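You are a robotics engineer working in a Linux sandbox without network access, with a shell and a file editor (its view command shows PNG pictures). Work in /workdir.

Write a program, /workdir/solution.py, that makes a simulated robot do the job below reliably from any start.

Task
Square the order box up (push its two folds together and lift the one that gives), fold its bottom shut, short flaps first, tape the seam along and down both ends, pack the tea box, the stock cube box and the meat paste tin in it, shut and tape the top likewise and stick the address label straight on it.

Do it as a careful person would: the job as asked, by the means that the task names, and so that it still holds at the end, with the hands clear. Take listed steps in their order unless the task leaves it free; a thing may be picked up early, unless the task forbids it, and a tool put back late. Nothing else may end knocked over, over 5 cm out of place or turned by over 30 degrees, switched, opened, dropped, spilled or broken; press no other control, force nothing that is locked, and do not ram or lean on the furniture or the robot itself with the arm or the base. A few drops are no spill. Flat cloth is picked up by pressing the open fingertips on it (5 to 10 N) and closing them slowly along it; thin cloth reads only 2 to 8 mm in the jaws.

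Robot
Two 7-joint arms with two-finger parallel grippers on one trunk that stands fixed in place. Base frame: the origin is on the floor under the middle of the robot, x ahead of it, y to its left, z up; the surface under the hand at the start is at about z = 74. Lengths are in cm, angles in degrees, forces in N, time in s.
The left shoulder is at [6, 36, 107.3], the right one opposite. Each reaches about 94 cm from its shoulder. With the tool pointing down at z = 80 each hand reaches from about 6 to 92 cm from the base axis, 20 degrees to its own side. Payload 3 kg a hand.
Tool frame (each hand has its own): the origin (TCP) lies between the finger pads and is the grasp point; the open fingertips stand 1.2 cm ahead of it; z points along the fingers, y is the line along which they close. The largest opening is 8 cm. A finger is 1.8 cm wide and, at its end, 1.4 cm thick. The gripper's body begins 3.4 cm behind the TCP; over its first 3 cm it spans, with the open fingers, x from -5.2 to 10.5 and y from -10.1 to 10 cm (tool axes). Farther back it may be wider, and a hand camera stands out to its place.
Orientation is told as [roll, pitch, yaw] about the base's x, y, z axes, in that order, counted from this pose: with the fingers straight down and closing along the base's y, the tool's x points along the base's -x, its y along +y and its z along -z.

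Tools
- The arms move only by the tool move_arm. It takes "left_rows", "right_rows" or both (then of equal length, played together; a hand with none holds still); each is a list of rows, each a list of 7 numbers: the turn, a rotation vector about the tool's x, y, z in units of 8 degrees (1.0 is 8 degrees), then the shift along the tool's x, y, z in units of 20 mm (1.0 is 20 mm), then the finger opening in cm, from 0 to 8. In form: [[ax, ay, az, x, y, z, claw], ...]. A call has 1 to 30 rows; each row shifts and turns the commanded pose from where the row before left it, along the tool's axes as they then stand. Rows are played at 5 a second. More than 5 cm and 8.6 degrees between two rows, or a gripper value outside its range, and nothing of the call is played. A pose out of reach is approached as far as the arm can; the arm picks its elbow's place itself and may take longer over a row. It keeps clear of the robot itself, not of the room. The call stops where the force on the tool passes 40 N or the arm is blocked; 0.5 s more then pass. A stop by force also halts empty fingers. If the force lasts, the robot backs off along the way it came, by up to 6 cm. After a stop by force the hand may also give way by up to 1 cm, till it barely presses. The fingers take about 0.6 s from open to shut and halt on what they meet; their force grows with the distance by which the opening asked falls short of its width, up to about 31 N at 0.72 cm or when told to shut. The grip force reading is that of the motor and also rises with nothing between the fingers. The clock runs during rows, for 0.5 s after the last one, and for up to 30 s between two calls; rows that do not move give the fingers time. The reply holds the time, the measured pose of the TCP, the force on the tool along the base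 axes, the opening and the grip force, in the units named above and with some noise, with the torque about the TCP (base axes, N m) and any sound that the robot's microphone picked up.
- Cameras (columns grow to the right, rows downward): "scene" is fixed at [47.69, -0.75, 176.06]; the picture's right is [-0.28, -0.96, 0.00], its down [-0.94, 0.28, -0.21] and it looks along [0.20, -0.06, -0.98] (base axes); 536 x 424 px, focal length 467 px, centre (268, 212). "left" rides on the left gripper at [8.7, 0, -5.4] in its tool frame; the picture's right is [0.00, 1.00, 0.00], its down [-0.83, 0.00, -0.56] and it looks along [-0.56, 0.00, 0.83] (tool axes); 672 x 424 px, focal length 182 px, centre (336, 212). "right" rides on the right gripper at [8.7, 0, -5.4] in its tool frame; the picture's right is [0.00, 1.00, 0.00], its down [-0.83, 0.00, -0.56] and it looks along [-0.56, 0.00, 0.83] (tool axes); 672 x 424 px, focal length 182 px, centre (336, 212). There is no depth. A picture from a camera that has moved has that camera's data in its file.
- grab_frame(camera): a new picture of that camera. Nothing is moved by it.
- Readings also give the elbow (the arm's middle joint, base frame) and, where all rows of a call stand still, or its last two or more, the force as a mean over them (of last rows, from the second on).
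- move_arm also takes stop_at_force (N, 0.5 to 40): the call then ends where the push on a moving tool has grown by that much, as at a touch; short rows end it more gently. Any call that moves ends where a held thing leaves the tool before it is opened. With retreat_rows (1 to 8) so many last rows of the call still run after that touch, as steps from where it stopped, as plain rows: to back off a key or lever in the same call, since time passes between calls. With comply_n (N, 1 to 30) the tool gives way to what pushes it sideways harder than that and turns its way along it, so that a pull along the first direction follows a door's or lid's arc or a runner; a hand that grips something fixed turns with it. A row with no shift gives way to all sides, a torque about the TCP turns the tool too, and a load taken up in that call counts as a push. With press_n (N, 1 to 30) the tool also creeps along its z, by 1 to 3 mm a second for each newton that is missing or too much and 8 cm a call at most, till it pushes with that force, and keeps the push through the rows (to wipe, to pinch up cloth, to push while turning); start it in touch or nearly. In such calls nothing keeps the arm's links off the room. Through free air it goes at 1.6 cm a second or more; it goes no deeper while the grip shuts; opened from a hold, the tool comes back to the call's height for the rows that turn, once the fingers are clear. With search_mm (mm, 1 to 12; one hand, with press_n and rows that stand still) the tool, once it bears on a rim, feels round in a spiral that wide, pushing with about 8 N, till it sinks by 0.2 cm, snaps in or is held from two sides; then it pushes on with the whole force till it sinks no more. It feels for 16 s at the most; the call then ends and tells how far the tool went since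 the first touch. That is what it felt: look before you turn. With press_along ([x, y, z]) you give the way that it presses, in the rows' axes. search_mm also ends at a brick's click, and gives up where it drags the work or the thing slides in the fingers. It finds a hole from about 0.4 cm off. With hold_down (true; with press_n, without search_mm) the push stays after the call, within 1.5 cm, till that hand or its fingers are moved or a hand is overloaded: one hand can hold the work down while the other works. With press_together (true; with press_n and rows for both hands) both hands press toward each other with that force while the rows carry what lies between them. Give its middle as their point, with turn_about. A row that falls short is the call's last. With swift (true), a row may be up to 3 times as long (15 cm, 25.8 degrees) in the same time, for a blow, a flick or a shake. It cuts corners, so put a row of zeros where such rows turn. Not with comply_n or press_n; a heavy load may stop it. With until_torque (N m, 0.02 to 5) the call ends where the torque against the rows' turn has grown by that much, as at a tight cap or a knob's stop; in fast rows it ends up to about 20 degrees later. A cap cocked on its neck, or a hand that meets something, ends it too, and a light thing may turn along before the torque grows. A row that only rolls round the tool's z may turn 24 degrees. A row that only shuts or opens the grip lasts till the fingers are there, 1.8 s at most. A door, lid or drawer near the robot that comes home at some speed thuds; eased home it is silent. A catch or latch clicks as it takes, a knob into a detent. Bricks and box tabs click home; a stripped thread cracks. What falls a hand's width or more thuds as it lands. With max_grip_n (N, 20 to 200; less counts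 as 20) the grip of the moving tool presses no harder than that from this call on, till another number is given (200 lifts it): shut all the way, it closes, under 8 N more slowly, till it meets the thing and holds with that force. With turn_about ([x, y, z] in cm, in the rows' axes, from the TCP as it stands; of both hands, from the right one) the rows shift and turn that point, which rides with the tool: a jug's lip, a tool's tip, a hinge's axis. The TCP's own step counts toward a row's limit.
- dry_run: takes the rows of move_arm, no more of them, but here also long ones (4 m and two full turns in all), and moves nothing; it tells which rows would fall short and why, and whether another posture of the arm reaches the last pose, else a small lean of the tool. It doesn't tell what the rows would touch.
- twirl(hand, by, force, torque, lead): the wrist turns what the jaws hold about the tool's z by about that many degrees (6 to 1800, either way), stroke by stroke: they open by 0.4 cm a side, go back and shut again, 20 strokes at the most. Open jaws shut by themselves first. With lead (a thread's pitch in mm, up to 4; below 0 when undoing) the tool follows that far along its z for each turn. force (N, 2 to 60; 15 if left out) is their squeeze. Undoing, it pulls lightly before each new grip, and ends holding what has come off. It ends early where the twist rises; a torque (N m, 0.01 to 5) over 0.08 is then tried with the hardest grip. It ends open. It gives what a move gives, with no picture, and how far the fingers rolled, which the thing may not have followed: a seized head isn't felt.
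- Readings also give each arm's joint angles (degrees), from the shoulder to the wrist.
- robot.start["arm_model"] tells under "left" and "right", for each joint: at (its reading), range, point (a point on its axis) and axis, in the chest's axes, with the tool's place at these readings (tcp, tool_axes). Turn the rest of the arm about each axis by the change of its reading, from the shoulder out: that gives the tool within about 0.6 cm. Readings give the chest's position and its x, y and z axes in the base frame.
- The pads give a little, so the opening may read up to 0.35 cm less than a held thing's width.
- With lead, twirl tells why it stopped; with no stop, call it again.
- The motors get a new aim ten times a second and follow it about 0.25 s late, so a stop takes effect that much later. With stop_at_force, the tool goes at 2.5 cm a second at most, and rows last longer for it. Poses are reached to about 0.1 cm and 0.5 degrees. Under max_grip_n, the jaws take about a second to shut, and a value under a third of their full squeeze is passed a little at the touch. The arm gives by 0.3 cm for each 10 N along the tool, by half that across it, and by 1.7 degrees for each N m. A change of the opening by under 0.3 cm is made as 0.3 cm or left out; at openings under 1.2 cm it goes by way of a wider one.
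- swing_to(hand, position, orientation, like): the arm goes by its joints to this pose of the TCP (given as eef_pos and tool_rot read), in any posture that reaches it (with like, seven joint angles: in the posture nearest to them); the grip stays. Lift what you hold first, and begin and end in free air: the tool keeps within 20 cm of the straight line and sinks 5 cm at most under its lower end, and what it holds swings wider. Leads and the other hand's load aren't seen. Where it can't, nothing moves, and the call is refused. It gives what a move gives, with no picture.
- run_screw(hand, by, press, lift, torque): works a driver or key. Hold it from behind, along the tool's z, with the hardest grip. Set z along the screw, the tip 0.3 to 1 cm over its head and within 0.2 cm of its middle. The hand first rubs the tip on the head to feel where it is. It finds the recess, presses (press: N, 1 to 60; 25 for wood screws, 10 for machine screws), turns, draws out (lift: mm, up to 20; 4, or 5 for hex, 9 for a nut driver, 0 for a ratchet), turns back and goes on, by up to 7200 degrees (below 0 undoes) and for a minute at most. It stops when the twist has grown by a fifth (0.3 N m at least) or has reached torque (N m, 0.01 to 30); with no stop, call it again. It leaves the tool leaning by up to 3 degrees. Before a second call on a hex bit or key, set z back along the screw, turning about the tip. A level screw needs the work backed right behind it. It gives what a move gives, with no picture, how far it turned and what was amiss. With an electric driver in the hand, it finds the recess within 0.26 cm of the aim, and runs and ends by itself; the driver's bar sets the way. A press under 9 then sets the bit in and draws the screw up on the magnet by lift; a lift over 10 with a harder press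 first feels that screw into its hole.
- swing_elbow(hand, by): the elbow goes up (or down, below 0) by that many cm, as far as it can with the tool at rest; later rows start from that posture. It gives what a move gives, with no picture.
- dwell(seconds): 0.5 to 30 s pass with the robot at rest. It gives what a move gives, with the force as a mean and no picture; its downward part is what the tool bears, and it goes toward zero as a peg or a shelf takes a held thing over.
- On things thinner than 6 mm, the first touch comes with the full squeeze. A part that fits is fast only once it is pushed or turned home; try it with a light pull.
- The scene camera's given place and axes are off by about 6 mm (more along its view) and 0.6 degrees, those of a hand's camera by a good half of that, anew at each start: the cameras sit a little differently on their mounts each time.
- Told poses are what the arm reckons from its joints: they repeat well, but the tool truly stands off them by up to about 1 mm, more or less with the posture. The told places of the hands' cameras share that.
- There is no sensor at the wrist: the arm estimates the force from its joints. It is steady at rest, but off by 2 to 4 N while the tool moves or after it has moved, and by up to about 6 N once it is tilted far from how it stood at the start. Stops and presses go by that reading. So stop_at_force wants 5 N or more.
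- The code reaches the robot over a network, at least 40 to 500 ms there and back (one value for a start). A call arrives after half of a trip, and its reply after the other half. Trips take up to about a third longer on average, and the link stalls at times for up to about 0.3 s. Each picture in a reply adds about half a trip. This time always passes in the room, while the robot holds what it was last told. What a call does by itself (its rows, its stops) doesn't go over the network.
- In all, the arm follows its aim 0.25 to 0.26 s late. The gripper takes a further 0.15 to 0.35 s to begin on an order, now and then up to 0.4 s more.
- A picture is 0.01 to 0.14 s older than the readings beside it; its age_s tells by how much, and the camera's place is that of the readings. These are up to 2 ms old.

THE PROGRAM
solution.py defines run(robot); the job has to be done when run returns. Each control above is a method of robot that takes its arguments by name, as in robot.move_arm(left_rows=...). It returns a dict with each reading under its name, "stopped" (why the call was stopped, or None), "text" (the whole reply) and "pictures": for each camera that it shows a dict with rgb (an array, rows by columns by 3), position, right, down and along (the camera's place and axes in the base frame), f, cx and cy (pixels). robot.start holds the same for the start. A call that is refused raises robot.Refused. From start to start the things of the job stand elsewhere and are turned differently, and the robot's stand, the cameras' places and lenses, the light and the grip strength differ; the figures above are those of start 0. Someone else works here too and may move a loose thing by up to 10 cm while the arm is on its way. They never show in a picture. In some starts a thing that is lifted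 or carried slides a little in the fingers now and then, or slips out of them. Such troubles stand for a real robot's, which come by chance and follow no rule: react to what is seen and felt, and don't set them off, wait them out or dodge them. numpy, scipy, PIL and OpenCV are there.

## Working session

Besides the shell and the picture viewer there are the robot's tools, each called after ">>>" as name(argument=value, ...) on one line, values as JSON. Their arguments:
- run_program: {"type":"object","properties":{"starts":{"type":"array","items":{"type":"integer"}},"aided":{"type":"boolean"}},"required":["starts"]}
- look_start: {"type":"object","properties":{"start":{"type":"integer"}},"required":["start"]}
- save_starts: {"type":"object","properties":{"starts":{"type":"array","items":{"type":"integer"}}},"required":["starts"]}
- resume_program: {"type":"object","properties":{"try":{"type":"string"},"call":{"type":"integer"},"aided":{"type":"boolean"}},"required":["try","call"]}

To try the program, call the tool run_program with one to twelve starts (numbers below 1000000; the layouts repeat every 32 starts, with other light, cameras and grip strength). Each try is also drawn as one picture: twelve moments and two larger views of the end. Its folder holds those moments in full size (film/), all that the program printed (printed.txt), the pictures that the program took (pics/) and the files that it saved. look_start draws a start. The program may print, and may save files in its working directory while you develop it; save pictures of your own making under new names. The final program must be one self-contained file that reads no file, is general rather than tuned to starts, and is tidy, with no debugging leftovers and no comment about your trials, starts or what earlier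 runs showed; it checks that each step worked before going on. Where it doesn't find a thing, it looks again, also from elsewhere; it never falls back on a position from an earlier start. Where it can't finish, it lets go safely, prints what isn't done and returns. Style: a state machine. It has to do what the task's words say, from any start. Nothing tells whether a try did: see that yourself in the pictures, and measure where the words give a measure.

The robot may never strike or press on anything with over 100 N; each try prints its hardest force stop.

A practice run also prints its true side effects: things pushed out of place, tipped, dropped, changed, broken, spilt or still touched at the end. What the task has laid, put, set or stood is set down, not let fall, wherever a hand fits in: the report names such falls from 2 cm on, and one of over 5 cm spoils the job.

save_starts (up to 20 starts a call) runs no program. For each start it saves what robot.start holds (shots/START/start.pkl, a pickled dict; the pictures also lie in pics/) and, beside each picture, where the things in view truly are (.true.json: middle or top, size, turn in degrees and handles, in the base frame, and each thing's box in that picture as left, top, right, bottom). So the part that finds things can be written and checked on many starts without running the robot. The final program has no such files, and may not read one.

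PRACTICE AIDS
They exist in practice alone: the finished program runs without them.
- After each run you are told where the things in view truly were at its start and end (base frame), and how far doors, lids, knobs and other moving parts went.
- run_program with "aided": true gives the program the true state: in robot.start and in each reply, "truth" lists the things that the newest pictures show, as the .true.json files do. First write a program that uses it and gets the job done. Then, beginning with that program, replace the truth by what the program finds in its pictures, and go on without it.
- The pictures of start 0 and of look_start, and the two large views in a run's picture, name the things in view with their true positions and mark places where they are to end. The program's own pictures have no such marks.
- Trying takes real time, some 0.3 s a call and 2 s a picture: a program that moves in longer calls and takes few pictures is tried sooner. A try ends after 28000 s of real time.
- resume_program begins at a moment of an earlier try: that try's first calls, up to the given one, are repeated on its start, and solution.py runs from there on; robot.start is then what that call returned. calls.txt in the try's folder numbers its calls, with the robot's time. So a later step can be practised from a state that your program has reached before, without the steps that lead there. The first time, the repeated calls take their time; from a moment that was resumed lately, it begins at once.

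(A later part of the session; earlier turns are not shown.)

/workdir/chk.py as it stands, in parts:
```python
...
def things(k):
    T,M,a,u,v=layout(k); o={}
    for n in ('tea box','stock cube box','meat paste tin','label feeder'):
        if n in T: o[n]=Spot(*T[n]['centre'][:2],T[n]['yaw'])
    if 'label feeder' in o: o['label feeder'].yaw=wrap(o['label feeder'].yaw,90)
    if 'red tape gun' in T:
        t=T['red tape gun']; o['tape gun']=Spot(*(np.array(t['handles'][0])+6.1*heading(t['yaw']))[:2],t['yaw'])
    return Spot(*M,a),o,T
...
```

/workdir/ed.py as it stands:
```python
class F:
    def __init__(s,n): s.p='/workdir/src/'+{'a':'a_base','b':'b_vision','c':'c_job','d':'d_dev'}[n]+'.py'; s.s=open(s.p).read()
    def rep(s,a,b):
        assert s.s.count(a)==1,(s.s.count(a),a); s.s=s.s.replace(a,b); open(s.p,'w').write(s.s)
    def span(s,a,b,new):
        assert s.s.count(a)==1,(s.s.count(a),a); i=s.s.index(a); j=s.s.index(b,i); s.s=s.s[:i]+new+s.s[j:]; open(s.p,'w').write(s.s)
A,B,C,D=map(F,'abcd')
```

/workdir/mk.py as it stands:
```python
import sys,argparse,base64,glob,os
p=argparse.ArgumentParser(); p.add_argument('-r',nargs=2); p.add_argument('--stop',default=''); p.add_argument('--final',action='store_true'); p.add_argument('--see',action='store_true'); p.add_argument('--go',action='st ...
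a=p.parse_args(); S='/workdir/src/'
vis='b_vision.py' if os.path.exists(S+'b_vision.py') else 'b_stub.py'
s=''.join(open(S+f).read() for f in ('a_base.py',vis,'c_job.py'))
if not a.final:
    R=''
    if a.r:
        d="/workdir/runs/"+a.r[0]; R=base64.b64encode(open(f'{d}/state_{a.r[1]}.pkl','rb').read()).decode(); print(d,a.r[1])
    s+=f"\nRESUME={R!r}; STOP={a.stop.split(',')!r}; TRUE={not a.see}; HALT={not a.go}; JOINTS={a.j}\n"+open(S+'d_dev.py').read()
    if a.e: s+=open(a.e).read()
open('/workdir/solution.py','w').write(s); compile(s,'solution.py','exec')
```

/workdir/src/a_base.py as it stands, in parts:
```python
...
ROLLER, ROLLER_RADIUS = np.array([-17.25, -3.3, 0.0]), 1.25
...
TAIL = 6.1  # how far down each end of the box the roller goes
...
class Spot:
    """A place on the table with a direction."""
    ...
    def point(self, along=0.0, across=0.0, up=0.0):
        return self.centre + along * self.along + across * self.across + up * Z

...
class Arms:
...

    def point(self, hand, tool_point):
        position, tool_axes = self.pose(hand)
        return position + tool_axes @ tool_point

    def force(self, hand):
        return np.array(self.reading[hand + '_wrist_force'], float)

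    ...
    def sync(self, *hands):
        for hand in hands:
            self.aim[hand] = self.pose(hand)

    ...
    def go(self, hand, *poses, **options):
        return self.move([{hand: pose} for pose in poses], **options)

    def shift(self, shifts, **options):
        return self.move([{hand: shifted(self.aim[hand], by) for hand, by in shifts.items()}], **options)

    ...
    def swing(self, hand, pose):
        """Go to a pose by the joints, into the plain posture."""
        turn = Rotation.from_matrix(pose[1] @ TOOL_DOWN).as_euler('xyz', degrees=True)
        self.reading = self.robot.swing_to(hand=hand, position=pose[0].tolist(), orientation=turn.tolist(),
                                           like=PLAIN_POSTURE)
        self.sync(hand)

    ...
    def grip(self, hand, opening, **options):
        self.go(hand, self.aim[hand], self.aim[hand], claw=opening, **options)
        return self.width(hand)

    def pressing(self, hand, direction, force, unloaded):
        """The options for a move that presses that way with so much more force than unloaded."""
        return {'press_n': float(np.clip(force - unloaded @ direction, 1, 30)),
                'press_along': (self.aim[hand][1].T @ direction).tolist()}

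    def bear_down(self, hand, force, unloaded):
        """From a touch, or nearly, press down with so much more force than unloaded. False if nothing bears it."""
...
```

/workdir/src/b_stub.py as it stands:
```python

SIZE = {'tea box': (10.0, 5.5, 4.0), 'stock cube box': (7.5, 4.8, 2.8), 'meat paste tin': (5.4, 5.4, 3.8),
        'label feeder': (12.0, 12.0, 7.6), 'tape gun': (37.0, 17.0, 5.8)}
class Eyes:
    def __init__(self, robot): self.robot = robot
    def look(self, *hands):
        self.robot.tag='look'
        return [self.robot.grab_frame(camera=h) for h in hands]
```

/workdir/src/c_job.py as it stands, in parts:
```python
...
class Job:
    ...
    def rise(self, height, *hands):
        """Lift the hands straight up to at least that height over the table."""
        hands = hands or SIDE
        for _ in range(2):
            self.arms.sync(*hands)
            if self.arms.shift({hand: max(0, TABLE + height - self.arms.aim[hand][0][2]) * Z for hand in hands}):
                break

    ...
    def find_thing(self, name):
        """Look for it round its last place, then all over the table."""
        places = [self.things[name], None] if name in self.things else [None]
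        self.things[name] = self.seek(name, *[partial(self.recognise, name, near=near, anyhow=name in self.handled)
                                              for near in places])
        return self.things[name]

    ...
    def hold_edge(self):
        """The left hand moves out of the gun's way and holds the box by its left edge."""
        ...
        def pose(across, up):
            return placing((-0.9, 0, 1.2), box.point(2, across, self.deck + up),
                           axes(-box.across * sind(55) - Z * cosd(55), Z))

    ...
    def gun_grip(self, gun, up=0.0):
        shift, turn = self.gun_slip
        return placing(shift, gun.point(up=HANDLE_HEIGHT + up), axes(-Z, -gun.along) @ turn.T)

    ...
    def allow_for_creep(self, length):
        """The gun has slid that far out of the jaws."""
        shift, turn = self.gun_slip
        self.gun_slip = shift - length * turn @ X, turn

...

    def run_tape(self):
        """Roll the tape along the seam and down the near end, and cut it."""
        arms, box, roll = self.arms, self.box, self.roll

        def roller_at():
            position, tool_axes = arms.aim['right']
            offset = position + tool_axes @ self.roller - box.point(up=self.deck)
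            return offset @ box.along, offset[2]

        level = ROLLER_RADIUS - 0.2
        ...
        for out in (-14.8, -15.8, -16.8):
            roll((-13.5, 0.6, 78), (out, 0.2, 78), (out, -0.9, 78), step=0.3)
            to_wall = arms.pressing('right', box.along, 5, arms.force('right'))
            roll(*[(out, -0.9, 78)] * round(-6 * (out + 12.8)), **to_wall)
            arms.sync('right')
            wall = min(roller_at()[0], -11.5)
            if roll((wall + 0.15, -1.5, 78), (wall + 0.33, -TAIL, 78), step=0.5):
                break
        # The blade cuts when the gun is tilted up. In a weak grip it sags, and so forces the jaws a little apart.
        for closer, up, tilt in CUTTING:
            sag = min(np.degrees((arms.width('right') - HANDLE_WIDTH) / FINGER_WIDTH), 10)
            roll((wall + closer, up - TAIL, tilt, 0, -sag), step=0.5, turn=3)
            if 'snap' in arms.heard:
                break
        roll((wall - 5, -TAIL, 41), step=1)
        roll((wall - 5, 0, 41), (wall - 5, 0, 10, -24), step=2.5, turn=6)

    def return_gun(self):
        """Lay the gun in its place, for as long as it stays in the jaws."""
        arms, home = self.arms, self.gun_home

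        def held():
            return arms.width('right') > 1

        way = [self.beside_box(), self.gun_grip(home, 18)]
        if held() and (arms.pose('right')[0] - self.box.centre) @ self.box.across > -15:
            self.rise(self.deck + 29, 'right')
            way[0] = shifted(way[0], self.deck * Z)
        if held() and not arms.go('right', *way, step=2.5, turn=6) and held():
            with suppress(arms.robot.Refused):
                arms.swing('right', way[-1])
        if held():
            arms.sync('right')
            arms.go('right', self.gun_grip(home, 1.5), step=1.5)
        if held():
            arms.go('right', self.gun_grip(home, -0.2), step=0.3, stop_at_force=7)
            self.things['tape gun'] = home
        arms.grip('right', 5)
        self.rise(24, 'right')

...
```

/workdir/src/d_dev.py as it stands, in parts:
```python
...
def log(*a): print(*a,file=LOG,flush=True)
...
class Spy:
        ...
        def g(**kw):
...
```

```bash
cd /workdir; cat qq.py; python qq.py 100 2>&1 | tail -60 | cut -c1-200; cat kin.py | head -60
```

```text
# right joints at: gun grasp, hanging, after cut retreat, beside box
import re,glob,sys
for f in sorted(glob.glob('runs/*/log.txt')):
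    if int(f[5:8])<int(sys.argv[1]): continue
    L=open(f).read().split('\n'); q=lambda l:(re.search(r'r\[[^\]]*\] F\[[^\]]*\] w[\d.]+(?: g\d+)?\[[^\]]*\] q\[([^\]]*)\]',l) or [0,None])[1]
    for i,l in enumerate(L):
        if 'SLIP p' in l:
            a=[q(x) for x in L[:i] if q(x)][-1]
            j=next((k for k in range(i,len(L)) if 'snap' in L[k]),None)
            if j is None: continue
            b=[q(x) for x in L[j:j+14] if q(x)]
            print(f[5:-8],a,'|',b[0],'|',b[2] if len(b)>2 else '', 'SHORT' if any('SHORT right' in x for x in L[j:j+8]) else '')
103_start147 -18,47,34,78,79,61,58 | -33,-17,60,159,130,82,-8 | -42,-29,17,163,84,105,32 
103_start147 -10,52,23,77,86,66,52 | -14,44,26,93,90,65,35 | -15,35,28,100,92,65,36 
103_start148 -17,43,27,82,84,65,57 | -23,-16,49,162,129,81,-12 | -25,-28,-3,164,78,98,33 
103_start148 -1,47,7,81,97,74,50 | -2,39,9,97,99,73,34 | -2,30,10,103,100,71,35 
103_start149 -10,45,23,77,86,66,59 | -14,-11,42,159,127,77,-15 | -28,-27,5,163,82,100,32 
103_start149 -20,54,37,80,77,60,52 | -24,45,38,96,81,58,51 | -28,36,43,103,84,56,37 
103_start150 -7,41,17,82,91,68,56 | -5,-10,34,160,130,74,-16 | -20,-31,-3,166,82,95,34 
103_start150 -26,59,48,80,68,53,52 | -33,54,53,96,73,49,36 | -37,46,57,102,76,49,36 
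103_start151 -14,48,15,71,84,76,62 | -15,-9,22,160,110,83,-13 | -33,-14,-5,151,70,105,30 
103_start151 -19,57,24,70,77,73,57 | -24,47,26,88,80,71,39 | -26,38,28,96,83,71,40 
106_start152 -3,43,15,79,93,67,57 | 8,-13,38,166,147,73,-58 | 7,-9,38,165,145,74,-61 
106_start152 2,48,5,80,99,74,50 | 1,44,10,88,93,76,38 | 0,35,11,95,94,75,39 
106_start152 2,54,10,70,90,76,56 | 1,44,10,88,93,76,38 | 0,35,11,95,94,75,39 
106_start153 -12,42,21,82,88,68,57 | -12,-12,38,161,128,77,-15 | -23,-30,-4,166,80,97,33 
106_start153 -27,58,48,82,69,52,52 | -37,60,60,96,65,45,38 | -41,52,64,102,69,43,38 
106_start153 -29,63,54,80,61,51,55 | -37,60,60,96,65,45,38 | -41,52,64,102,69,43,38 
106_start154 -4,41,14,81,93,68,57 | 1,-9,31,158,132,73,-17 | -14,-33,-6,168,84,92,35 
106_start154 -10,49,20,81,89,68,50 | -12,41,22,96,92,66,39 | -13,31,24,103,94,66,36 
106_start155 -12,43,24,81,87,65,57 | -16,-11,44,160,131,77,-15 | -29,-30,5,166,83,100,32 
106_start155 -3,48,11,80,94,72,50 | -3,40,11,95,98,72,34 | -4,31,12,102,99,71,35 
106_start156 -9,42,19,81,89,68,57 | -8,-11,36,160,129,75,-15 | -23,-30,-2,166,81,97,34 
106_start156 -2,48,9,80,95,73,50 | -2,39,9,96,98,72,35 | -2,30,11,102,99,71,35 
106_start157 -10,42,19,80,87,70,58 | -9,-13,32,162,123,79,-14 | -26,-26,-4,162,76,100,32 
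106_start157 -9,49,17,80,89,71,50 | -10,40,18,96,93,71,39 | -12,31,19,103,95,70,35 
106_start158 -1,41,8,80,95,73,57 | 4,-9,23,160,126,75,-16 | -13,-29,-11,165,78,93,33 
106_start158 4,48,1,80,100,76,51 | 4,40,2,96,103,76,34 | 4,31,3,102,102,74,35 
106_start159 -8,42,19,80,89,68,57 | -10,-10,38,159,128,76,-15 | -25,-29,1,165,82,98,33 
106_start159 -6,49,14,80,92,71,51 | -6,40,15,96,96,70,41 | -7,31,16,102,97,70,36 
106_start162 -8,41,19,82,90,67,56 | -6,-10,36,160,130,75,-15 | -22,-31,-1,167,82,96,33 
106_start162 -13,51,26,80,84,65,51 | -17,44,29,95,89,64,34 | -18,34,31,102,92,64,35 
106_start163 -14,44,24,80,84,68,58 | -18,-12,41,161,124,80,-14 | -33,-25,4,162,79,103,31 
106_start163 -2,48,7,80,96,75,51 | -1,40,7,95,98,75,35 | -2,31,8,102,99,74,36 
106_start175 -10,44,21,78,87,68,58 | -11,-10,37,159,126,78,-15 | -26,-27,1,163,81,100,32 
106_start175 -5,50,14,78,92,70,51 | -5,40,14,95,95,70,35 | -6,31,15,101,96,69,36 
106_start176 -10,42,22,82,88,66,56 | -12,-12,42,160,130,76,-14 | -27,-31,4,166,83,99,33 
106_start176 -1,48,7,81,97,73,50 | 0,39,7,96,100,74,34 | -1,30,8,103,101,72,35 
110_start202 6,47,-3,81,102,77,51 | 8,39,-2,96,104,78,34 | 10,30,-4,103,105,77,36 
112_start212 -14,43,23,81,86,68,58 | -18,-14,42,162,126,80,-13 | -31,-27,0,162,77,102,32 
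112_start212 -3,48,10,81,95,72,50 | -3,40,11,96,98,72,40 | -4,30,12,103,99,71,36 
112_start213 -10,45,26,78,85,64,58 | -17,-10,48,158,131,75,-15 | -29,-30,9,166,86,99,33 
112_start213 -14,50,26,81,86,65,50 | -17,43,28,96,90,64,33 | -19,34,30,103,93,64,34 
112_start214 -9,41,19,83,90,67,56 | -8,-10,36,160,130,76,-16 | -22,-31,-1,167,83,97,33 
112_start214 -25,57,44,81,72,56,52 | -32,52,49,96,76,53,35 | -36,43,53,103,80,52,35 
112_start215 -15,48,16,70,84,76,62 | -16,-10,23,160,110,84,-13 | -34,-14,-4,152,71,106,30 
112_start215 -17,55,19,71,81,74,56 | -20,46,22,89,84,73,39 | -22,36,23,96,86,73,39 
112_start216 -4,43,18,80,92,65,56 | -4,-7,37,156,134,72,-18 | -16,-33,0,168,88,92,34 
112_start216 1,48,5,80,98,75,51 | 1,40,5,96,101,75,34 | 1,31,6,102,101,74,36 
112_start217 -16,43,26,82,84,66,57 | -23,-14,48,162,128,81,-13 | -26,-28,-3,164,78,99,32 
112_start217 -22,55,40,81,75,58,51 | -27,49,44,95,81,56,34 | -32,41,48,102,84,54,34 
112_start218 -5,41,16,81,92,67,56 | -1,-8,33,158,132,72,-17 | -15,-32,-4,168,84,92,34 
112_start218 -14,51,27,80,84,64,51 | -17,44,30,95,89,64,33 | -19,35,32,102,91,63,35 
112_start219 -10,43,20,80,88,67,57 | -11,-11,39,160,129,76,-15 | -27,-29,3,165,82,99,32 
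112_start219 0,48,6,80,97,74,51 | 0,39,7,96,100,74,34 | 0,30,8,102,100,73,36 
112_start220 -13,44,24,80,85,66,57 | -21,-12,48,160,129,78,-14 | -32,-29,7,165,83,102,32 
112_start220 -20,53,36,81,78,60,51 | -24,47,39,96,83,59,34 | -28,38,42,102,86,59,35 
112_start221 -11,41,19,82,88,69,57 | 34,-13,-11,160,120,68,-7 | 80,-99,-76,148,162,-33,-76 SHORT
112_start222 2,42,5,78,96,73,58 | 6,-8,20,158,126,74,-17 | -10,-28,-13,164,79,92,33 
112_start222 -17,53,32,80,80,61,51 | -21,46,36,95,86,60,34 | -25,38,40,102,88,59,34 
112_start223 -7,42,17,80,90,68,57 | -6,-10,33,160,128,76,-16 | -21,-29,-3,165,80,97,33 
112_start223 -9,49,19,80,89,68,51 | -11,40,21,96,92,66,34 | -12,32,22,102,94,66,35 
import pickle,numpy as np
from scipy.spatial.transform import Rotation as Rot
from scipy.optimize import least_squares
exec(open('/workdir/lib1.py').read())
S=pickle.load(open('/workdir/shots/2/start.pkl','rb'))
class Arm:
    def __init__(s,h):
        m=S['arm_model'][h]; s.at=np.array(m['at']); s.lo,s.hi=np.array(m['range']).T; s.pt=np.array(m['point'])+[0,0,107.3]; s.ax=np.array(m['axis']); s.ax/=np.linalg.norm(s.ax,axis=1)[:,None]
        s.tcp=np.array(m['tcp'])+[0,0,107.3]; s.R=R0.copy(); s.h=h
    def fk(s,q,jac=False):
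        R=np.eye(3); t=np.zeros(3); P=[]; A=[]
        for i in range(7):
            P.append(R@s.pt[i]+t); A.append(R@s.ax[i])
            Q=Rot.from_rotvec(s.ax[i]*np.radians(q[i]-s.at[i])).as_matrix()
            t=t+R@(s.pt[i]-Q@s.pt[i]); R=R@Q
        p=R@s.tcp+t; P=np.array(P); A=np.array(A)
        if jac: return p,R@s.R,np.vstack([np.cross(A,p-P).T,20*A.T]),P
        return p,R@s.R
    def ik(s,pose,q,n=60,null=.15):
        q=np.array(q,float); mid=(s.lo+s.hi)/2; half=(s.hi-s.lo)/2
        for i in range(n):
            p,R,J,P=s.fk(q,True); e=np.r_[pose[0]-p,20*Rot.from_matrix(pose[1]@R.T).as_rotvec()]
            Ji=J.T@np.linalg.inv(J@J.T+.5*np.eye(6)); x=(q-mid)/half
            d=Ji@e+(np.eye(7)-Ji@J)@(-null*x**5)*(i<n-8)
            d*=min(1,.25/np.abs(d).max()); q=np.clip(q+np.degrees(d),s.lo,s.hi)
        return q,np.linalg.norm(e)
    def margin(s,q): return np.minimum(q-s.lo,s.hi-q).min()
ARM={h:Arm(h) for h in HANDS}
def track(h,poses,q):
    out=[]
    for P in poses:
        q,e=ARM[h].ik(P,q,30); out.append((q.round().astype(int).tolist(),round(e,1)))
    return out
if __name__=='__main__':
    print(ARM['right'].fk([-20, 59, 13, 24, 11, 123, 5])[0])
    for Mx,My,yaw in ((67,-6,0),(67,-6,-15),(62,-6,0),(67,-14,-10),(72,-10,-20)):
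        M=np.array([Mx,My,74.]); e=head(yaw); l=np.cross(Z,e); print(Mx,My,yaw)
        G=lambda x,z,t: at(M+x*e+z*Z,rot(l,-t)@frame(l,x=Z),[-19.2,-3.3,0])
        path=[G(15,22,0),G(13.6,12.5,0),G(12,20,0),G(0,20,0),G(-12,20,0),G(-13.6,18,30),G(-13.6,15,60),G(-13.6,12,70),G(-13.6,12,35)]
        for r in track('right',path,[-12,44,9,94,83,89,42])[1::2]: print('   ',r)
```

```bash
cd /workdir; cat > nw2.py <<'E'
import re,glob,sys,numpy as np
# near-wall pass: TCP travel in the pressing call, force after the roll down
for f in sorted(glob.glob('runs/*/log.txt')):
    if int(f[5:8])<int(sys.argv[1]): continue
    L=open(f).read().split('\n')
    P=[]
    for l in L:
        m=re.match(r'(\d+) t(\d+) r\[([^\]]*)\] F\[([^\]]*)\] w([\d.]+)(?: g(\d+))?\[([^\]]*)\]',l)
        if m: P.append((int(m[1]),np.array(eval(m[3])),np.array(eval(m[4])),float(m[5]),m[6],np.array(eval(m[7])),'rip' in l))
    for i in range(1,len(P)-3):
        a,b,c,d=P[i-1:i+3]
        if abs(a[5][1]-12)<3 and abs(a[5][0]-90)<3 and abs(b[1][2]-a[1][2])>.8 and abs(c[1][2]-b[1][2])<.3 and c[1][2]-d[1][2]>4 and abs(d[5][1]-12)<3:
            print(f[5:-8],b[0],'creep %.2f'%np.linalg.norm((c[1]-b[1])[:2]),'Fx',b[2][0],c[2][0],d[2][0],'g',c[4],'w',d[3],'rip' if d[6] else 'NO')
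E
python nw2.py 100
```

```text
100_start128 144 creep 1.33 Fx 2 -2 -4 g 39 w 2.18 rip
100_start128 350 creep 0.92 Fx 3 -4 -5 g 40 w 2.18 rip
100_start129 160 creep 0.92 Fx -2 -4 -7 g 23 w 2.21 rip
100_start129 382 creep 0.81 Fx -2 -4 -8 g 23 w 2.21 rip
100_start130 143 creep 1.14 Fx 1 -3 -6 g 37 w 2.2 rip
100_start130 380 creep 0.71 Fx 1 -4 -7 g 37 w 2.2 rip
100_start131 156 creep 0.91 Fx -1 -6 -4 g 24 w 2.21 rip
100_start131 371 creep 0.71 Fx 0 -4 -6 g 24 w 2.25 rip
100_start132 148 creep 0.91 Fx -1 -2 -5 g 25 w 2.18 rip
100_start132 362 creep 0.92 Fx 0 -5 -6 g 24 w 2.22 rip
100_start133 153 creep 1.04 Fx 0 -2 -7 g 44 w 2.19 rip
100_start133 429 creep 1.17 Fx -1 -2 -7 g 44 w 2.19 rip
100_start134 140 creep 1.12 Fx 1 -3 -5 g 44 w 2.21 rip
100_start134 359 creep 0.92 Fx 1 -5 -5 g 44 w 2.21 rip
100_start135 145 creep 1.12 Fx 0 -5 -7 g 44 w 2.2 rip
100_start135 366 creep 1.04 Fx 1 -4 -7 g 43 w 2.2 rip
100_start136 153 creep 0.73 Fx -1 -2 -7 g 38 w 2.2 rip
100_start136 412 creep 0.82 Fx -3 -7 -10 g 38 w 2.2 rip
100_start137 145 creep 0.92 Fx 1 -2 -3 g 38 w 2.2 rip
100_start137 365 creep 0.92 Fx 2 -1 -5 g 38 w 2.2 rip
100_start138 151 creep 1.02 Fx 2 -3 -5 g 38 w 2.2 rip
100_start138 425 creep 0.92 Fx 2 -2 -7 g 38 w 2.2 rip
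100_start139 142 creep 1.12 Fx 3 -3 -4 g 27 w 2.2 rip
100_start139 348 creep 0.82 Fx 2 -3 -5 g 27 w 2.2 rip
101_start136 151 creep 0.82 Fx -2 -7 -6 g 38 w 2.2 rip
102_start137 365 creep 1.00 Fx 1 -4 -6 g 38 w 2.2 rip
103_start140 143 creep 1.02 Fx 0 -4 -6 g 27 w 2.19 rip
103_start140 380 creep 0.92 Fx 1 -3 -5 g 27 w 2.21 rip
103_start141 152 creep 1.22 Fx 1 -1 -4 g 45 w 2.2 rip
103_start141 367 creep 1.24 Fx 2 -2 -5 g 44 w 2.2 rip
103_start142 151 creep 1.02 Fx 0 -3 -7 g 25 w 2.2 rip
103_start142 416 creep 0.92 Fx -3 -7 -9 g 24 w 2.21 rip
103_start143 153 creep 0.71 Fx -1 -3 -9 g 27 w 2.21 rip
103_start144 151 creep 1.53 Fx 6 0 -1 g 28 w 2.2 rip
103_start144 375 creep 0.82 Fx 6 0 -2 g 28 w 2.2 rip
103_start145 154 creep 0.95 Fx -1 -3 -4 g 43 w 2.2 rip
103_start145 372 creep 0.61 Fx 0 -6 -6 g 43 w 2.2 rip
103_start146 143 creep 1.33 Fx 1 -3 -3 g 37 w 2.2 rip
103_start146 349 creep 1.12 Fx 2 -3 -5 g 37 w 2.2 rip
103_start147 151 creep 1.30 Fx 1 -3 -4 g 32 w 2.2 rip
103_start147 372 creep 0.82 Fx 2 -2 -7 g 32 w 2.21 rip
103_start148 144 creep 1.08 Fx 3 1 -3 g 30 w 2.21 rip
103_start148 348 creep 0.92 Fx 2 -3 -6 g 30 w 2.21 rip
103_start149 151 creep 0.81 Fx 0 -4 -4 g 22 w 2.2 rip
103_start149 377 creep 0.82 Fx 1 -4 -7 g 23 w 2.26 rip
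103_start150 143 creep 1.24 Fx 1 -3 -5 g 44 w 2.21 rip
103_start150 402 creep 0.82 Fx 1 -4 -7 g 42 w 2.21 rip
103_start151 172 creep 0.92 Fx -1 -7 -4 g 34 w 2.2 rip
103_start151 438 creep 0.81 Fx -1 -5 -8 g 34 w 2.2 rip
106_start152 144 creep 0.73 Fx -5 -6 -9 g 36 w 2.2 NO
106_start152 148 creep 1.24 Fx -5 -7 -4 g 36 w 2.2 NO
106_start152 152 creep 1.84 Fx -5 -6 -7 g 36 w 2.2 NO
106_start152 433 creep 1.00 Fx -7 -9 -13 g 36 w 2.2 rip
106_start153 152 creep 1.02 Fx 1 -3 -4 g 34 w 2.2 rip
106_start153 440 creep 0.81 Fx 1 -4 -9 g 34 w 2.2 rip
106_start154 151 creep 0.92 Fx -2 -5 -9 g 25 w 2.21 rip
106_start154 383 creep 0.92 Fx -4 -9 -12 g 25 w 2.21 rip
106_start155 144 creep 1.24 Fx -3 -8 -8 g 43 w 2.21 rip
106_start155 348 creep 0.92 Fx -2 -6 -9 g 43 w 2.21 rip
106_start156 150 creep 1.02 Fx -2 -3 -8 g 33 w 2.21 rip
106_start156 352 creep 0.82 Fx -4 -9 -10 g 33 w 2.21 rip
106_start157 161 creep 1.00 Fx -1 -4 -6 g 25 w 2.2 rip
106_start157 382 creep 0.92 Fx -1 -4 -7 g 25 w 2.2 rip
106_start158 141 creep 0.82 Fx 0 -3 -8 g 37 w 2.2 rip
106_start158 368 creep 0.82 Fx -1 -5 -9 g 36 w 2.2 rip
106_start159 159 creep 1.26 Fx -1 -4 -5 g 24 w 2.2 rip
106_start159 374 creep 0.85 Fx 1 -4 -7 g 24 w 2.22 rip
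106_start162 143 creep 1.02 Fx -4 -6 -11 g 36 w 2.18 rip
106_start162 367 creep 1.02 Fx -4 -9 -9 g 36 w 2.18 rip
106_start163 143 creep 1.04 Fx -1 -7 -7 g 41 w 2.2 rip
106_start163 360 creep 0.81 Fx -1 -5 -7 g 41 w 2.2 rip
106_start175 152 creep 1.02 Fx -1 -5 -6 g 27 w 2.2 rip
106_start175 390 creep 0.82 Fx -2 -7 -8 g 27 w 2.2 rip
106_start176 150 creep 0.92 Fx -1 -1 -2 g 28 w 2.19 NO
106_start176 154 creep 2.12 Fx 0 -4 -6 g 28 w 2.19 rip
106_start176 387 creep 0.91 Fx 1 -4 -7 g 29 w 2.21 rip
110_start202 193 creep 0.81 Fx 5 -1 -4 g 40 w 2.2 rip
112_start212 142 creep 1.02 Fx 2 -4 -2 g 24 w 2.21 rip
112_start212 346 creep 0.92 Fx 2 -2 -3 g 24 w 2.27 rip
112_start213 151 creep 0.92 Fx -2 -3 -6 g 44 w 2.21 rip
112_start213 403 creep 0.71 Fx -1 -6 -7 g 44 w 2.21 rip
112_start214 142 creep 1.24 Fx 2 -2 -4 g 34 w 2.2 rip
112_start214 391 creep 0.81 Fx 4 -1 -5 g 35 w 2.2 rip
112_start215 152 creep 0.82 Fx -3 -4 -9 g 36 w 2.21 rip
112_start215 376 creep 0.71 Fx -4 -8 -10 g 36 w 2.21 rip
112_start216 144 creep 1.02 Fx -2 -3 -8 g 37 w 2.21 rip
112_start216 360 creep 0.63 Fx -3 -7 -9 g 37 w 2.21 rip
112_start217 153 creep 1.04 Fx -1 -4 -6 g 35 w 2.2 rip
112_start217 425 creep 0.73 Fx -2 -5 -8 g 35 w 2.2 rip
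112_start218 153 creep 0.92 Fx -2 -5 -7 g 38 w 2.21 rip
112_start218 373 creep 1.02 Fx -2 -6 -9 g 38 w 2.21 rip
112_start219 164 creep 1.02 Fx -1 -8 -9 g 39 w 2.2 rip
112_start219 370 creep 0.92 Fx -2 -7 -10 g 39 w 2.2 rip
112_start220 153 creep 1.04 Fx -1 -4 -4 g 37 w 2.21 rip
112_start220 389 creep 1.02 Fx 1 -4 -8 g 37 w 2.21 rip
112_start221 152 creep 0.91 Fx -2 -2 -2 g 32 w 2.19 NO
112_start221 156 creep 1.33 Fx -1 -2 -2 g 32 w 2.19 NO
112_start221 160 creep 1.84 Fx -1 -1 -1 g 32 w 2.19 NO
112_start222 142 creep 1.22 Fx 0 -4 -5 g 33 w 2.2 rip
112_start222 365 creep 0.92 Fx 2 -3 -6 g 33 w 2.21 rip
112_start223 158 creep 0.92 Fx -4 -7 -10 g 36 w 2.2 rip
112_start223 360 creep 0.82 Fx -4 -9 -13 g 36 w 2.2 rip
```

```bash
cd /workdir; cat > t.py <<'E'
from ed import *
C.span("""    def run_tape(self):
""","""        # The blade cuts when""",'''    def roller_at(self):
        """How far along and how far up the roller is, as gun_pose counts."""
        offset = self.arms.point('right', self.roller) - self.box.point(up=self.deck)
        return offset @ self.box.along, offset[2]

    def feel_for_wall(self):
        """Press the roller toward the near end until it bears on it. Returns how far along that is."""
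        arms, along, unloaded = self.arms, self.box.along, self.arms.force('right')
        for _ in range(6):
            arms.go('right', *[arms.aim['right']] * 12, **arms.pressing('right', along, 5, unloaded))
            arms.sync('right')
            if (unloaded - arms.force('right')) @ along > 2.5 or self.roller_at()[0] > -13:
                break
        return min(self.roller_at()[0], -11.5)

    def run_tape(self):
        """Roll the tape along the seam and down the near end, and cut it."""
        arms, roll = self.arms, self.roll
        level = ROLLER_RADIUS - 0.2
        roll((11.3, 1.6, 10))
        arms.bear_down('right', 9, arms.force('right'))
        self.allow_for_creep(self.roller_at()[1] - level)
        roll((7.5, level, 16), step=0.5)
        self.hold_edge()
        roll((-10, level, 18), step=0.7)
        roll((-11, level, 40), (-11.5, level - 0.25, 60), (-12.2, level - 0.35, 78), step=0.4, turn=5)
        # No tape comes off while the roller is caught on the edge. Then it has to go round it more widely.
        for out in (-14.8, -15.8, -16.8):
            roll((-13.5, 0.6, 78), (out, 0.2, 78), (out, -0.9, 78), step=0.3)
            wall = self.feel_for_wall()
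            if roll((wall + 0.15, -1.5, 78), (wall + 0.33, -TAIL, 78), step=0.5):
                break
''')
E
grep -n "\.point('" src/c_job.py; grep -n "def point" -A3 src/a_base.py | head -5; sed -n '/^    def run_tape/,/^        level/p' src/c_job.py
```

```text
125:    def point(self, along=0.0, across=0.0, up=0.0):
126-        return self.centre + along * self.along + across * self.across + up * Z
127-
128-    def moved(self, along=0.0, across=0.0):
--
    def run_tape(self):
        """Roll the tape along the seam and down the near end, and cut it."""
        arms, box, roll = self.arms, self.box, self.roll

        def roller_at():
            position, tool_axes = arms.aim['right']
            offset = position + tool_axes @ self.roller - box.point(up=self.deck)
            return offset @ box.along, offset[2]

        level = ROLLER_RADIUS - 0.2
```

```bash
cd /workdir; cat > t.py <<'E'
from ed import *
C.span("""    def run_tape(self):
""","""        # The blade cuts when""",'''    def roller_at(self):
        """How far along and how far up the roller is aimed, as gun_pose counts."""
        position, tool_axes = self.arms.aim['right']
        offset = position + tool_axes @ self.roller - self.box.point(up=self.deck)
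        return offset @ self.box.along, offset[2]

    def feel_for_wall(self):
        """Press the roller toward the near end until it bears on it. Returns how far along that is."""
        arms, along, unloaded = self.arms, self.box.along, self.arms.force('right')
        for _ in range(6):
            arms.go('right', *[arms.aim['right']] * 12, **arms.pressing('right', along, 5, unloaded))
            arms.sync('right')
            if (unloaded - arms.force('right')) @ along > 2.5 or self.roller_at()[0] > -13.3:
                break
        return min(self.roller_at()[0], -11.5)

    def run_tape(self):
        """Roll the tape along the seam and down the near end, and cut it."""
        arms, roll = self.arms, self.roll
        level = ROLLER_RADIUS - 0.2
        roll((11.3, 1.6, 10))
        arms.bear_down('right', 9, arms.force('right'))
        self.allow_for_creep(self.roller_at()[1] - level)
        roll((7.5, level, 16), step=0.5)
        self.hold_edge()
        roll((-10, level, 18), step=0.7)
        roll((-11, level, 40), (-11.5, level - 0.25, 60), (-12.2, level - 0.35, 78), step=0.4, turn=5)
        # No tape comes off while the roller is caught on the edge. Then it has to go round it more widely.
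        for out in (-14.8, -15.8, -16.8):
            roll((-13.5, 0.6, 78), (out, 0.2, 78), (out, -0.9, 78), step=0.3)
            wall = self.feel_for_wall()
            if roll((wall + 0.15, -1.5, 78), (wall + 0.33, -TAIL, 78), step=0.5):
                break
''')
C.rep("""        roll((wall - 5, 0, 41), (wall - 5, 0, 10, -24), step=2.5, turn=6)
""","""        roll((wall - 5, 0, 41), (wall - 4, 4, 10), (-4, 4, 5, -20), step=2.5, turn=6)
""")
C.span("""        if held() and not arms.go('right', *way, step=2.5, turn=6) and held():""","""        arms.grip('right', 5)
        self.rise(24, 'right')""","""        for pose in way:
            if held() and not arms.go('right', pose, step=2.5, turn=6) and held():
                with suppress(arms.robot.Refused):
                    arms.swing('right', pose)
        if held() and arms.go('right', self.gun_grip(home, 1.5), step=1.5):
            self.things['tape gun'] = home
        if held():
            position, tool_axes = arms.aim['right']
            arms.go('right', (np.append(position[:2], self.gun_grip(home, -0.2)[0][2]), tool_axes),
                    step=0.3, stop_at_force=7)
""")
A.rep("""    def point(self, hand, tool_point):
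        position, tool_axes = self.pose(hand)
        return position + tool_axes @ tool_point

""","")
E
python t.py; grep -n "arms.point\|self.point(" src/*.py | head; python - <<'E'
import scipy; print(scipy.__version__)
from scipy.spatial.transform import Rotation as R
import inspect
print(R.as_euler.__doc__[:1800])
E
```

```text
src/a_base.py:129:        return Spot(*self.point(along, across)[:2], self.yaw)
1.16.1
Rotation.as_euler(self, seq, degrees=False)

Represent as Euler angles.

Any orientation can be expressed as a composition of 3 elementary
rotations. Once the axis sequence has been chosen, Euler angles define
the angle of rotation around each respective axis [1]_.

The algorithm from [2]_ has been used to calculate Euler angles for the
rotation about a given sequence of axes.

Euler angles suffer from the problem of gimbal lock [3]_, where the
representation loses a degree of freedom and it is not possible to
determine the first and third angles uniquely. In this case,
a warning is raised, and the third angle is set to zero. Note however
that the returned angles still represent the correct rotation.

Parameters
----------
seq : string, length 3
    3 characters belonging to the set {'X', 'Y', 'Z'} for intrinsic
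    rotations, or {'x', 'y', 'z'} for extrinsic rotations [1]_.
    Adjacent axes cannot be the same.
    Extrinsic and intrinsic rotations cannot be mixed in one function
    call.
degrees : boolean, optional
    Returned angles are in degrees if this flag is True, else they are
    in radians. Default is False.

Returns
-------
angles : ndarray, shape (3,) or (N, 3)
    Shape depends on shape of inputs used to initialize object.
    The returned angles are in the range:

    - First angle belongs to [-180, 180] degrees (both inclusive)
    - Third angle belongs to [-180, 180] degrees (both inclusive)
    - Second angle belongs to:

        - [-90, 90] degrees if all axes are different (like xyz)
        - [0, 180] degrees if first and third axes are the same
          (like zxz)

References
----------
.. [1] https://en.wikipedia.org/wiki/Euler_angles#Definition_by_intrinsic_rotations
.. [2] Bernardes E, Viollet S (2022) Quaternion to Euler angles
       conver
```

```bash
cd /workdir; cat > t.py <<'E'
from ed import *
C.span("""        if held() and arms.go('right', self.gun_grip(home, 1.5), step=1.5):""","""        arms.grip('right', 5)
        self.rise(24, 'right')""","""        if held():
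            arms.sync('right')
            arms.go('right', self.gun_grip(home, 1.5), step=1.5)
        if held():
            height = arms.aim['right'][0][2] - self.gun_grip(home)[0][2]
            arms.shift({'right': -(height + 0.2) * Z}, step=0.3, stop_at_force=7)
            self.things['tape gun'] = home
""")
E
python t.py; sed -n '/^    def return_gun/,/^    # ---- packing/p' src/c_job.py; python mk.py -r 112_start221 107 --go --see -j --stop turn_upright
```

```text
    def return_gun(self):
        """Lay the gun in its place, for as long as it stays in the jaws."""
        arms, home = self.arms, self.gun_home

        def held():
            return arms.width('right') > 1

        way = [self.beside_box(), self.gun_grip(home, 18)]
        if held() and (arms.pose('right')[0] - self.box.centre) @ self.box.across > -15:
            self.rise(self.deck + 29, 'right')
            way[0] = shifted(way[0], self.deck * Z)
        for pose in way:
            if held() and not arms.go('right', pose, step=2.5, turn=6) and held():
                with suppress(arms.robot.Refused):
                    arms.swing('right', pose)
        if held():
            arms.sync('right')
            arms.go('right', self.gun_grip(home, 1.5), step=1.5)
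        if held():
            height = arms.aim['right'][0][2] - self.gun_grip(home)[0][2]
            arms.shift({'right': -(height + 0.2) * Z}, step=0.3, stop_at_force=7)
            self.things['tape gun'] = home
        arms.grip('right', 5)
        self.rise(24, 'right')

    # ---- packing
/workdir/runs/112_start221 107
```

>>> resume_program(try="112_start221", call=107, aided=true)

```text
start 221: the program ran to its end; ended at 378 s after 77 calls; force stops 0; side effects: none; picture: runs/114_start221/film.png
truly, at the start (base frame, cm): tea box middle [58.2, 22.6, 76.0], turned 95.0 degrees; order box inside top [67.2, -2.1, 82.8], turned -90.0 degrees; stock cube box middle [73.7, -35.8, 75.4], turned -1.0 degrees; meat paste tin middle [65.4, -34.1, 75.9], turned 1.0 degrees; address label middle [68.3, 19.9, 81.5], turned -73.0 degrees; order box back bottom flap middle [62.1, -19.1, 75.2], turned to 0.0 degrees (shut 90.0, open 0.0); order box back wall middle [71.5, -19.1, 75.2], turned to 178.0 degrees (shut 90.0, open 0.0); label feeder middle [70.8, 20.6, 77.7], turned -73.0 degrees; order box back top flap middle [80.9, -19.2, 75.2], turned to 0.0 degrees (shut 90.0, open 0.0); order box front bottom flap middle [62.2, -2.1, 74.2], turned to 0.0 degrees (shut 90.0, open 0.0); order box left bottom flap middle [62.6, 1.4, 74.9], turned to 0.0 degrees (shut 90.0, open 0.0); order box left wall middle [71.6, 1.4, 74.9], turned to 2.0 degrees (shut 90.0, open 0.0); red tape gun middle [77.9, -53.4, 76.9], turned 9.0 degrees; order box front top flap middle [81.0, -2.2, 74.2], turned to 0.0 degrees (shut 90.0, open 0.0)
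truly, at the end (base frame, cm): order box middle [59.9, -19.0, 87.6], turned -11.0 degrees; tea box middle [58.2, 22.6, 76.0], turned 95.0 degrees; order box inside top [61.6, -10.5, 92.1], turned -11.0 degrees; stock cube box middle [73.7, -35.8, 75.4], turned -1.0 degrees; meat paste tin middle [65.4, -34.1, 75.9], turned 1.0 degrees; address label middle [68.3, 19.9, 81.5], turned -73.0 degrees; order box front bottom flap middle [60.8, -14.8, 92.7], turned to 90.2 degrees (shut 90.0, open 0.0); order box left bottom flap middle [54.2, -9.2, 92.1], turned to 93.5 degrees (shut 90.0, open 0.0); order box back bottom flap middle [63.1, -6.3, 92.7], turned to 90.3 degrees (shut 90.0, open 0.0); order box left wall middle [50.0, -8.2, 87.6], turned to 87.7 degrees (shut 90.0, open 0.0); order box back wall middle [64.0, -2.1, 87.6], turned to 92.3 degrees (shut 90.0, open 0.0); order box front top flap middle [59.9, -18.9, 78.3], turned to 0.9 degrees (shut 90.0, open 0.0); order box left top flap middle [50.0, -8.2, 78.7], turned to -0.0 degrees (shut 90.0, open 0.0); order box back top flap middle [64.0, -2.1, 78.3], turned to 0.4 degrees (shut 90.0, open 0.0); label feeder middle [70.8, 20.6, 77.7], turned -73.0 degrees
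truly, parts that move: order box back bottom flap turns from 90 (shut) to 0 (open) degrees: 0 at the start, -1.5 to 90.4 on the way, 90.3 at the end; order box back wall turns from 90 (shut) to 0 (open) degrees: 178 at the start, 47.9 to 178 on the way, 92.3 at the end; order box back top flap turns from 90 (shut) to 0 (open) degrees: 0 at the start, 0 to 0.7 on the way, 0.4 at the end; order box front bottom flap turns from 90 (shut) to 0 (open) degrees: 0 at the start, -1.5 to 90.4 on the way, 90.2 at the end; order box left bottom flap turns from 90 (shut) to 0 (open) degrees: 0 at the start, 0 to 159.7 on the way, 93.5 at the end; order box left wall turns from 90 (shut) to 0 (open) degrees: 2 at the start, 2 to 132.1 on the way, 87.7 at the end; order box front top flap turns from 90 (shut) to 0 (open) degrees: 0 at the start, -0.1 to 1.1 on the way, 0.9 at the end; order box left top flap turns from 90 (shut) to 0 (open) degrees: 0 at the start, 0 to 0 on the way, -0 at the end
```

```bash
cd /workdir; awk '/^150 /{p=1} p' runs/114_start221/log.txt | cut -c1-170 | head -42
```

```text
150 t302 l[65.7,-2.8,20.3] F[2,-1,10] w6.00[-0.1,55.0,77.1] q[2,39,26,95,52,52,65]  
151 t303 l[65.8,-2.8,20.3] F[2,-1,14] w6.00[-0.1,55.0,77.1] q[2,39,26,95,52,52,65]  
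152 t304 l[65.7,-2.8,20.3] F[2,-1,16] w6.00[-0.1,55.1,77.0] q[2,39,26,95,52,52,64]  
153 t306 l[65.7,-2.8,20.3] F[3,-2,18] w6.00[-0.2,55.1,77.0] q[2,39,26,95,52,52,64]  
154 t311 r[50.0,-7.5,37.8] F[1,1,5] w2.19 g32[88.8,71.3,-14.8] q[-11,-13,26,147,114,74,24] L[2,-1,18]  heard: rip, rip, rip, rip, rip
155 t315 r[34.0,-3.8,26.6] F[-1,3,0] w2.19 g32[90.0,10.9,-13.6] q[-6,-20,41,170,137,80,-53] L[4,-2,18]  heard: rip
156 t319 r[31.5,-3.1,24.9] F[-1,3,-4] w2.19 g32[89.9,12.2,-13.7] q[-5,-19,45,173,143,81,-55] L[2,-2,17]  
157 t322 r[32.4,-3.4,24.9] F[-2,3,-5] w2.19 g32[89.9,12.1,-13.7] q[-6,-17,44,172,140,81,-55] L[3,-1,18]  
158 t325 r[32.5,-3.3,24.8] F[-5,4,-6] w2.19 g32[89.8,12.7,-13.7] q[-6,-17,44,171,140,81,-55] L[3,-1,17]  heard: rip
159 t328 r[32.6,-3.6,19.7] F[-7,4,-5] w2.19 g32[90.0,11.8,-13.8] q[-12,2,43,168,134,82,-72] L[2,-1,17]  heard: rip
160 t332 r[38.4,-5.0,27.3] F[-2,1,-6] w2.21 g33[89.6,43.5,-14.0] q[-11,-14,37,164,129,79,-20] L[1,-2,16]  
161 t333 r[39.8,-5.4,28.1] F[-2,2,-6] w2.21 g32[89.2,48.3,-14.2] q[-11,-14,36,163,127,78,-14] L[3,1,17]  heard: snap
162 t335 r[34.7,-4.1,28.1] F[0,2,-6] w2.21 g32[89.2,48.2,-14.3] q[-5,-23,39,170,136,79,-12] L[4,1,18]  
163 t340 r[54.9,-29.4,40.8] F[-1,2,-6] w2.21 g32[83.4,84.2,-20.0] q[-22,-6,5,136,87,93,43] L[3,-2,19]  
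164 t342 r[59.3,-38.5,29.3] F[-1,3,-6] w2.21 g32[120.1,89.4,16.9] q[-30,18,3,123,79,98,38] L[2,-1,20]  
165 t348 r[74.6,-55.9,21.5] F[0,0,-4] w2.19 g32[-0.5,-1.4,9.2] q[-13,35,-4,86,3,58,-27] L[2,-3,18]  
166 t352 r[74.7,-55.5,4.4] F[0,0,-5] w2.19 g32[0.4,-1.3,9.2] q[-14,51,-2,85,4,43,-28] L[2,-2,18]  
167 t354 r[74.7,-55.6,3.0] F[0,0,-2] w2.19 g32[0.2,-1.1,9.2] q[-14,52,-2,84,4,42,-28] L[2,-1,0] TOUCH 
168 t356 r[74.8,-55.6,3.0] F[1,0,0] w5.00[0.2,-1.1,9.2] q[-14,53,-2,84,4,42,-28] L[2,-1,0]  
169 t358 r[74.8,-55.6,23.9] F[1,0,-1] w5.00[0.3,-1.0,9.2] q[-14,34,-3,83,3,62,-27] L[4,0,1]  
170 t359 l[65.8,-2.8,30.8] F[2,-2,-1] w6.00[-0.1,55.0,77.2] q[2,30,26,93,50,59,73]  
== inspect_tape call 170 t359
171 t363 l[49.0,11.7,39.0] F[1,-2,-2] w8.01[-0.2,-19.8,0.1] q[6,-22,24,137,-1,46,31] r[49.0,-32.4,39.1] F[0,2,0] w8.01[0.1,-19.7,-0.1] q[-3,-34,8,148,4,46,2]  
   THING p7 tape gun [74.7,-55.2,9.0] [0.96,0.99][0.79,0.72] err[-0.2,0.5,0.0] ([78.0, -53.4, 76.9], 9.0, 0)
174 t366 l[49.0,11.8,39.0] F[0,0,-1] w8.01[0.0,-20.2,0.1] q[6,-22,24,137,-1,46,31] r[49.0,-32.3,39.0] F[1,2,1] w8.01[0.0,-20.1,0.0] q[-3,-34,8,148,4,45,2]  
   things tea[0.95,0.6]err[0.2,-0.1,0.5] stock[0.0,0.93]err[-0.4,0.1,-0.9] meat[0.0,1.0]err[-0.3,0.2,-0.0] tape[0.96,1.0]err[-0.2,0.5,0.0] label[0.92,0.56]err[-0.2,0.4,88
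   BOX p9 shut -> shut[62.0,-10.4,-12.8] [0.88,0.68][0.81,0.58] err[0.2,0.2,-1.5] bbf90 fbf90 lbf94 lw88 rbf95 ([59.9, -19.0, 87.6], -11.0, 90)
179 t372 l[38.3,0.1,28.8] F[1,0,1] w8.01[0.2,-24.9,-13.1] q[10,-20,41,149,-6,26,43]  
181 t375 l[38.5,0.1,35.7] F[0,0,-2] w8.01[0.2,-24.8,-13.1] q[15,-26,35,144,0,38,37]  
   TAPE p11 True
== tidy_gun call 181 t375
182 t377 l[48.8,11.6,39.0] F[0,-2,-1] w8.01[-0.2,-20.4,0.1] q[6,-23,24,137,-1,46,31] r[48.8,-32.4,39.0] F[0,1,1] w8.01[0.0,-20.1,0.0] q[-3,-34,8,149,4,45,2]  
   THING p14 tape gun [74.8,-55.2,9.2] [0.97,0.99][0.8,0.71] err[-0.2,0.5,0.2] ([78.0, -53.4, 76.9], 9.0, 0)
== turn_upright call 184 t377
END bbf90 fbf90 lbf94 lw88 rbf95 ([59.9, -19.0, 87.6], -11.0, 90)
```

```bash
cd /workdir; cat > e.py <<'E'
def experiment(job,spy):
    r=spy.r; job.arms.reading=r.start; a=job.arms; a.sync('left','right'); a.claw={'left':6,'right':0}
    job.box=Spot(61.9,-10.2,-12.3); job.gun_home=Spot(74.8,-55.7,9.3)
    job.return_gun()
    job.rise(job.deck+12,'left')
    print(job.find_thing('tape gun'))
E
python mk.py -r 112_start221 107 --go --see -j -e e.py
```

```text
/workdir/runs/112_start221 107
```

>>> resume_program(try="112_start221", call=170, aided=true)

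```text
start 221: the program ran to its end; ended at 398 s after 10 calls; force stops 0; side effects: none; picture: runs/115_start221/film.png
truly, at the start (base frame, cm): tea box middle [58.2, 22.6, 76.0], turned 95.0 degrees; order box inside top [67.2, -2.1, 82.8], turned -90.0 degrees; stock cube box middle [73.7, -35.8, 75.4], turned -1.0 degrees; meat paste tin middle [65.4, -34.1, 75.9], turned 1.0 degrees; address label middle [68.3, 19.9, 81.5], turned -73.0 degrees; order box back bottom flap middle [62.1, -19.1, 75.2], turned to 0.0 degrees (shut 90.0, open 0.0); order box back wall middle [71.5, -19.1, 75.2], turned to 178.0 degrees (shut 90.0, open 0.0); label feeder middle [70.8, 20.6, 77.7], turned -73.0 degrees; order box back top flap middle [80.9, -19.2, 75.2], turned to 0.0 degrees (shut 90.0, open 0.0); order box front bottom flap middle [62.2, -2.1, 74.2], turned to 0.0 degrees (shut 90.0, open 0.0); order box left bottom flap middle [62.6, 1.4, 74.9], turned to 0.0 degrees (shut 90.0, open 0.0); order box left wall middle [71.6, 1.4, 74.9], turned to 2.0 degrees (shut 90.0, open 0.0); red tape gun middle [77.9, -53.4, 76.9], turned 9.0 degrees; order box front top flap middle [81.0, -2.2, 74.2], turned to 0.0 degrees (shut 90.0, open 0.0)
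truly, at the end (base frame, cm): order box middle [59.8, -18.9, 87.6], turned -11.0 degrees; tea box middle [58.2, 22.6, 76.0], turned 95.0 degrees; order box inside top [61.5, -10.4, 92.1], turned -11.0 degrees; stock cube box middle [73.7, -35.8, 75.4], turned -1.0 degrees; meat paste tin middle [65.4, -34.1, 75.9], turned 1.0 degrees; address label middle [68.3, 19.9, 81.5], turned -73.0 degrees; order box front bottom flap middle [60.7, -14.7, 92.7], turned to 90.2 degrees (shut 90.0, open 0.0); order box left bottom flap middle [54.1, -9.1, 92.1], turned to 93.5 degrees (shut 90.0, open 0.0); order box back bottom flap middle [63.0, -6.3, 92.7], turned to 90.3 degrees (shut 90.0, open 0.0); order box left wall middle [49.9, -8.1, 87.6], turned to 87.7 degrees (shut 90.0, open 0.0); order box back wall middle [63.9, -2.1, 87.6], turned to 92.3 degrees (shut 90.0, open 0.0); order box front top flap middle [59.8, -18.9, 78.3], turned to 0.9 degrees (shut 90.0, open 0.0); order box left top flap middle [49.9, -8.1, 78.7], turned to -0.0 degrees (shut 90.0, open 0.0); order box back top flap middle [63.9, -2.1, 78.3], turned to 0.5 degrees (shut 90.0, open 0.0); label feeder middle [70.8, 20.6, 77.7], turned -73.0 degrees
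truly, parts that move: order box back bottom flap turns from 90 (shut) to 0 (open) degrees: 0 at the start, 0 to 90.4 on the way, 90.3 at the end; order box back wall turns from 90 (shut) to 0 (open) degrees: 178 at the start, 92.3 to 178 on the way, 92.3 at the end; order box back top flap turns from 90 (shut) to 0 (open) degrees: 0 at the start, 0 to 0.6 on the way, 0.5 at the end; order box front bottom flap turns from 90 (shut) to 0 (open) degrees: 0 at the start, 0 to 90.4 on the way, 90.2 at the end; order box left bottom flap turns from 90 (shut) to 0 (open) degrees: 0 at the start, 0 to 93.9 on the way, 93.5 at the end; order box left wall turns from 90 (shut) to 0 (open) degrees: 2 at the start, 2 to 87.7 on the way, 87.7 at the end; order box front top flap turns from 90 (shut) to 0 (open) degrees: 0 at the start, 0 to 1.4 on the way, 0.9 at the end; order box left top flap turns from 90 (shut) to 0 (open) degrees: -0 at the start, -0 to -0 on the way, -0 at the end
solution.py:2026: UserWarning: Gimbal lock detected. Setting third angle to zero since it is not possible to uniquely determine all angles.
  job.return_gun()
Spot(x=np.float64(79.96349400118415), y=np.float64(-58.503031032701614), yaw=np.float64(20.78581264510493), fallen=False)
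```

```bash
cd /workdir; cut -c1-200 runs/115_start221/log.txt | head -20
```

```text
108 t376 r[36.7,-25.3,36.5] F[-1,3,-7] w2.19 g32[87.4,75.3,-16.2] q[79,-98,-77,147,164,-33,-78] L[4,-1,15]  
   SHORT right by 27.6 q [79, -98, -77, 147, 164, -33, -78] elbow [8.0,-68.0,105.0] right hand would fall short: row 1 (row 1: joint 2, 5, 6 at its end (1 is at the shoulder); short by 27.1 cm and 14.
110 swing right [-69, 27, 47, 122, 68, 83, 42]
111 t388 r[74.8,-55.7,20.9] F[0,1,0] w0.00 g24[-0.2,0.2,9.1] q[-41,42,34,83,-25,63,-12] L[3,-1,3] stopped in row 23 (right hand): the held thing left the tool; the commanded pose is now the measured o
112 t390 r[74.8,-55.7,20.9] F[0,1,0] w5.03[-0.2,0.2,9.1] q[-41,42,34,83,-25,63,-12] L[3,-1,2]  
113 t391 r[74.8,-55.6,24.1] F[0,1,0] w5.03[-0.2,0.2,9.1] q[-41,40,34,81,-23,66,-13] L[3,-2,2]  
114 t393 l[65.7,-2.8,30.8] F[2,0,0] w6.00[0.1,55.1,76.9] q[2,30,25,93,50,60,73]  
115 t397 l[48.9,11.8,38.9] F[-1,-2,-1] w8.01[-0.3,-19.9,0.2] q[6,-22,24,137,-1,46,31] r[48.9,-32.3,39.0] F[0,1,0] w8.01[-0.3,-20.1,0.1] q[-37,-43,38,147,33,52,-20]  
   THING p0 tape gun [80.0,-58.5,20.8] [0.96,0.97] err[-0.2,0.5,-0.2] ([82.7, -56.2, 76.9], 21.0, 0)
END bbf90 fbf90 lbf94 lw88 rbf95 ([59.8, -18.9, 87.6], -11.0, 90)
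```

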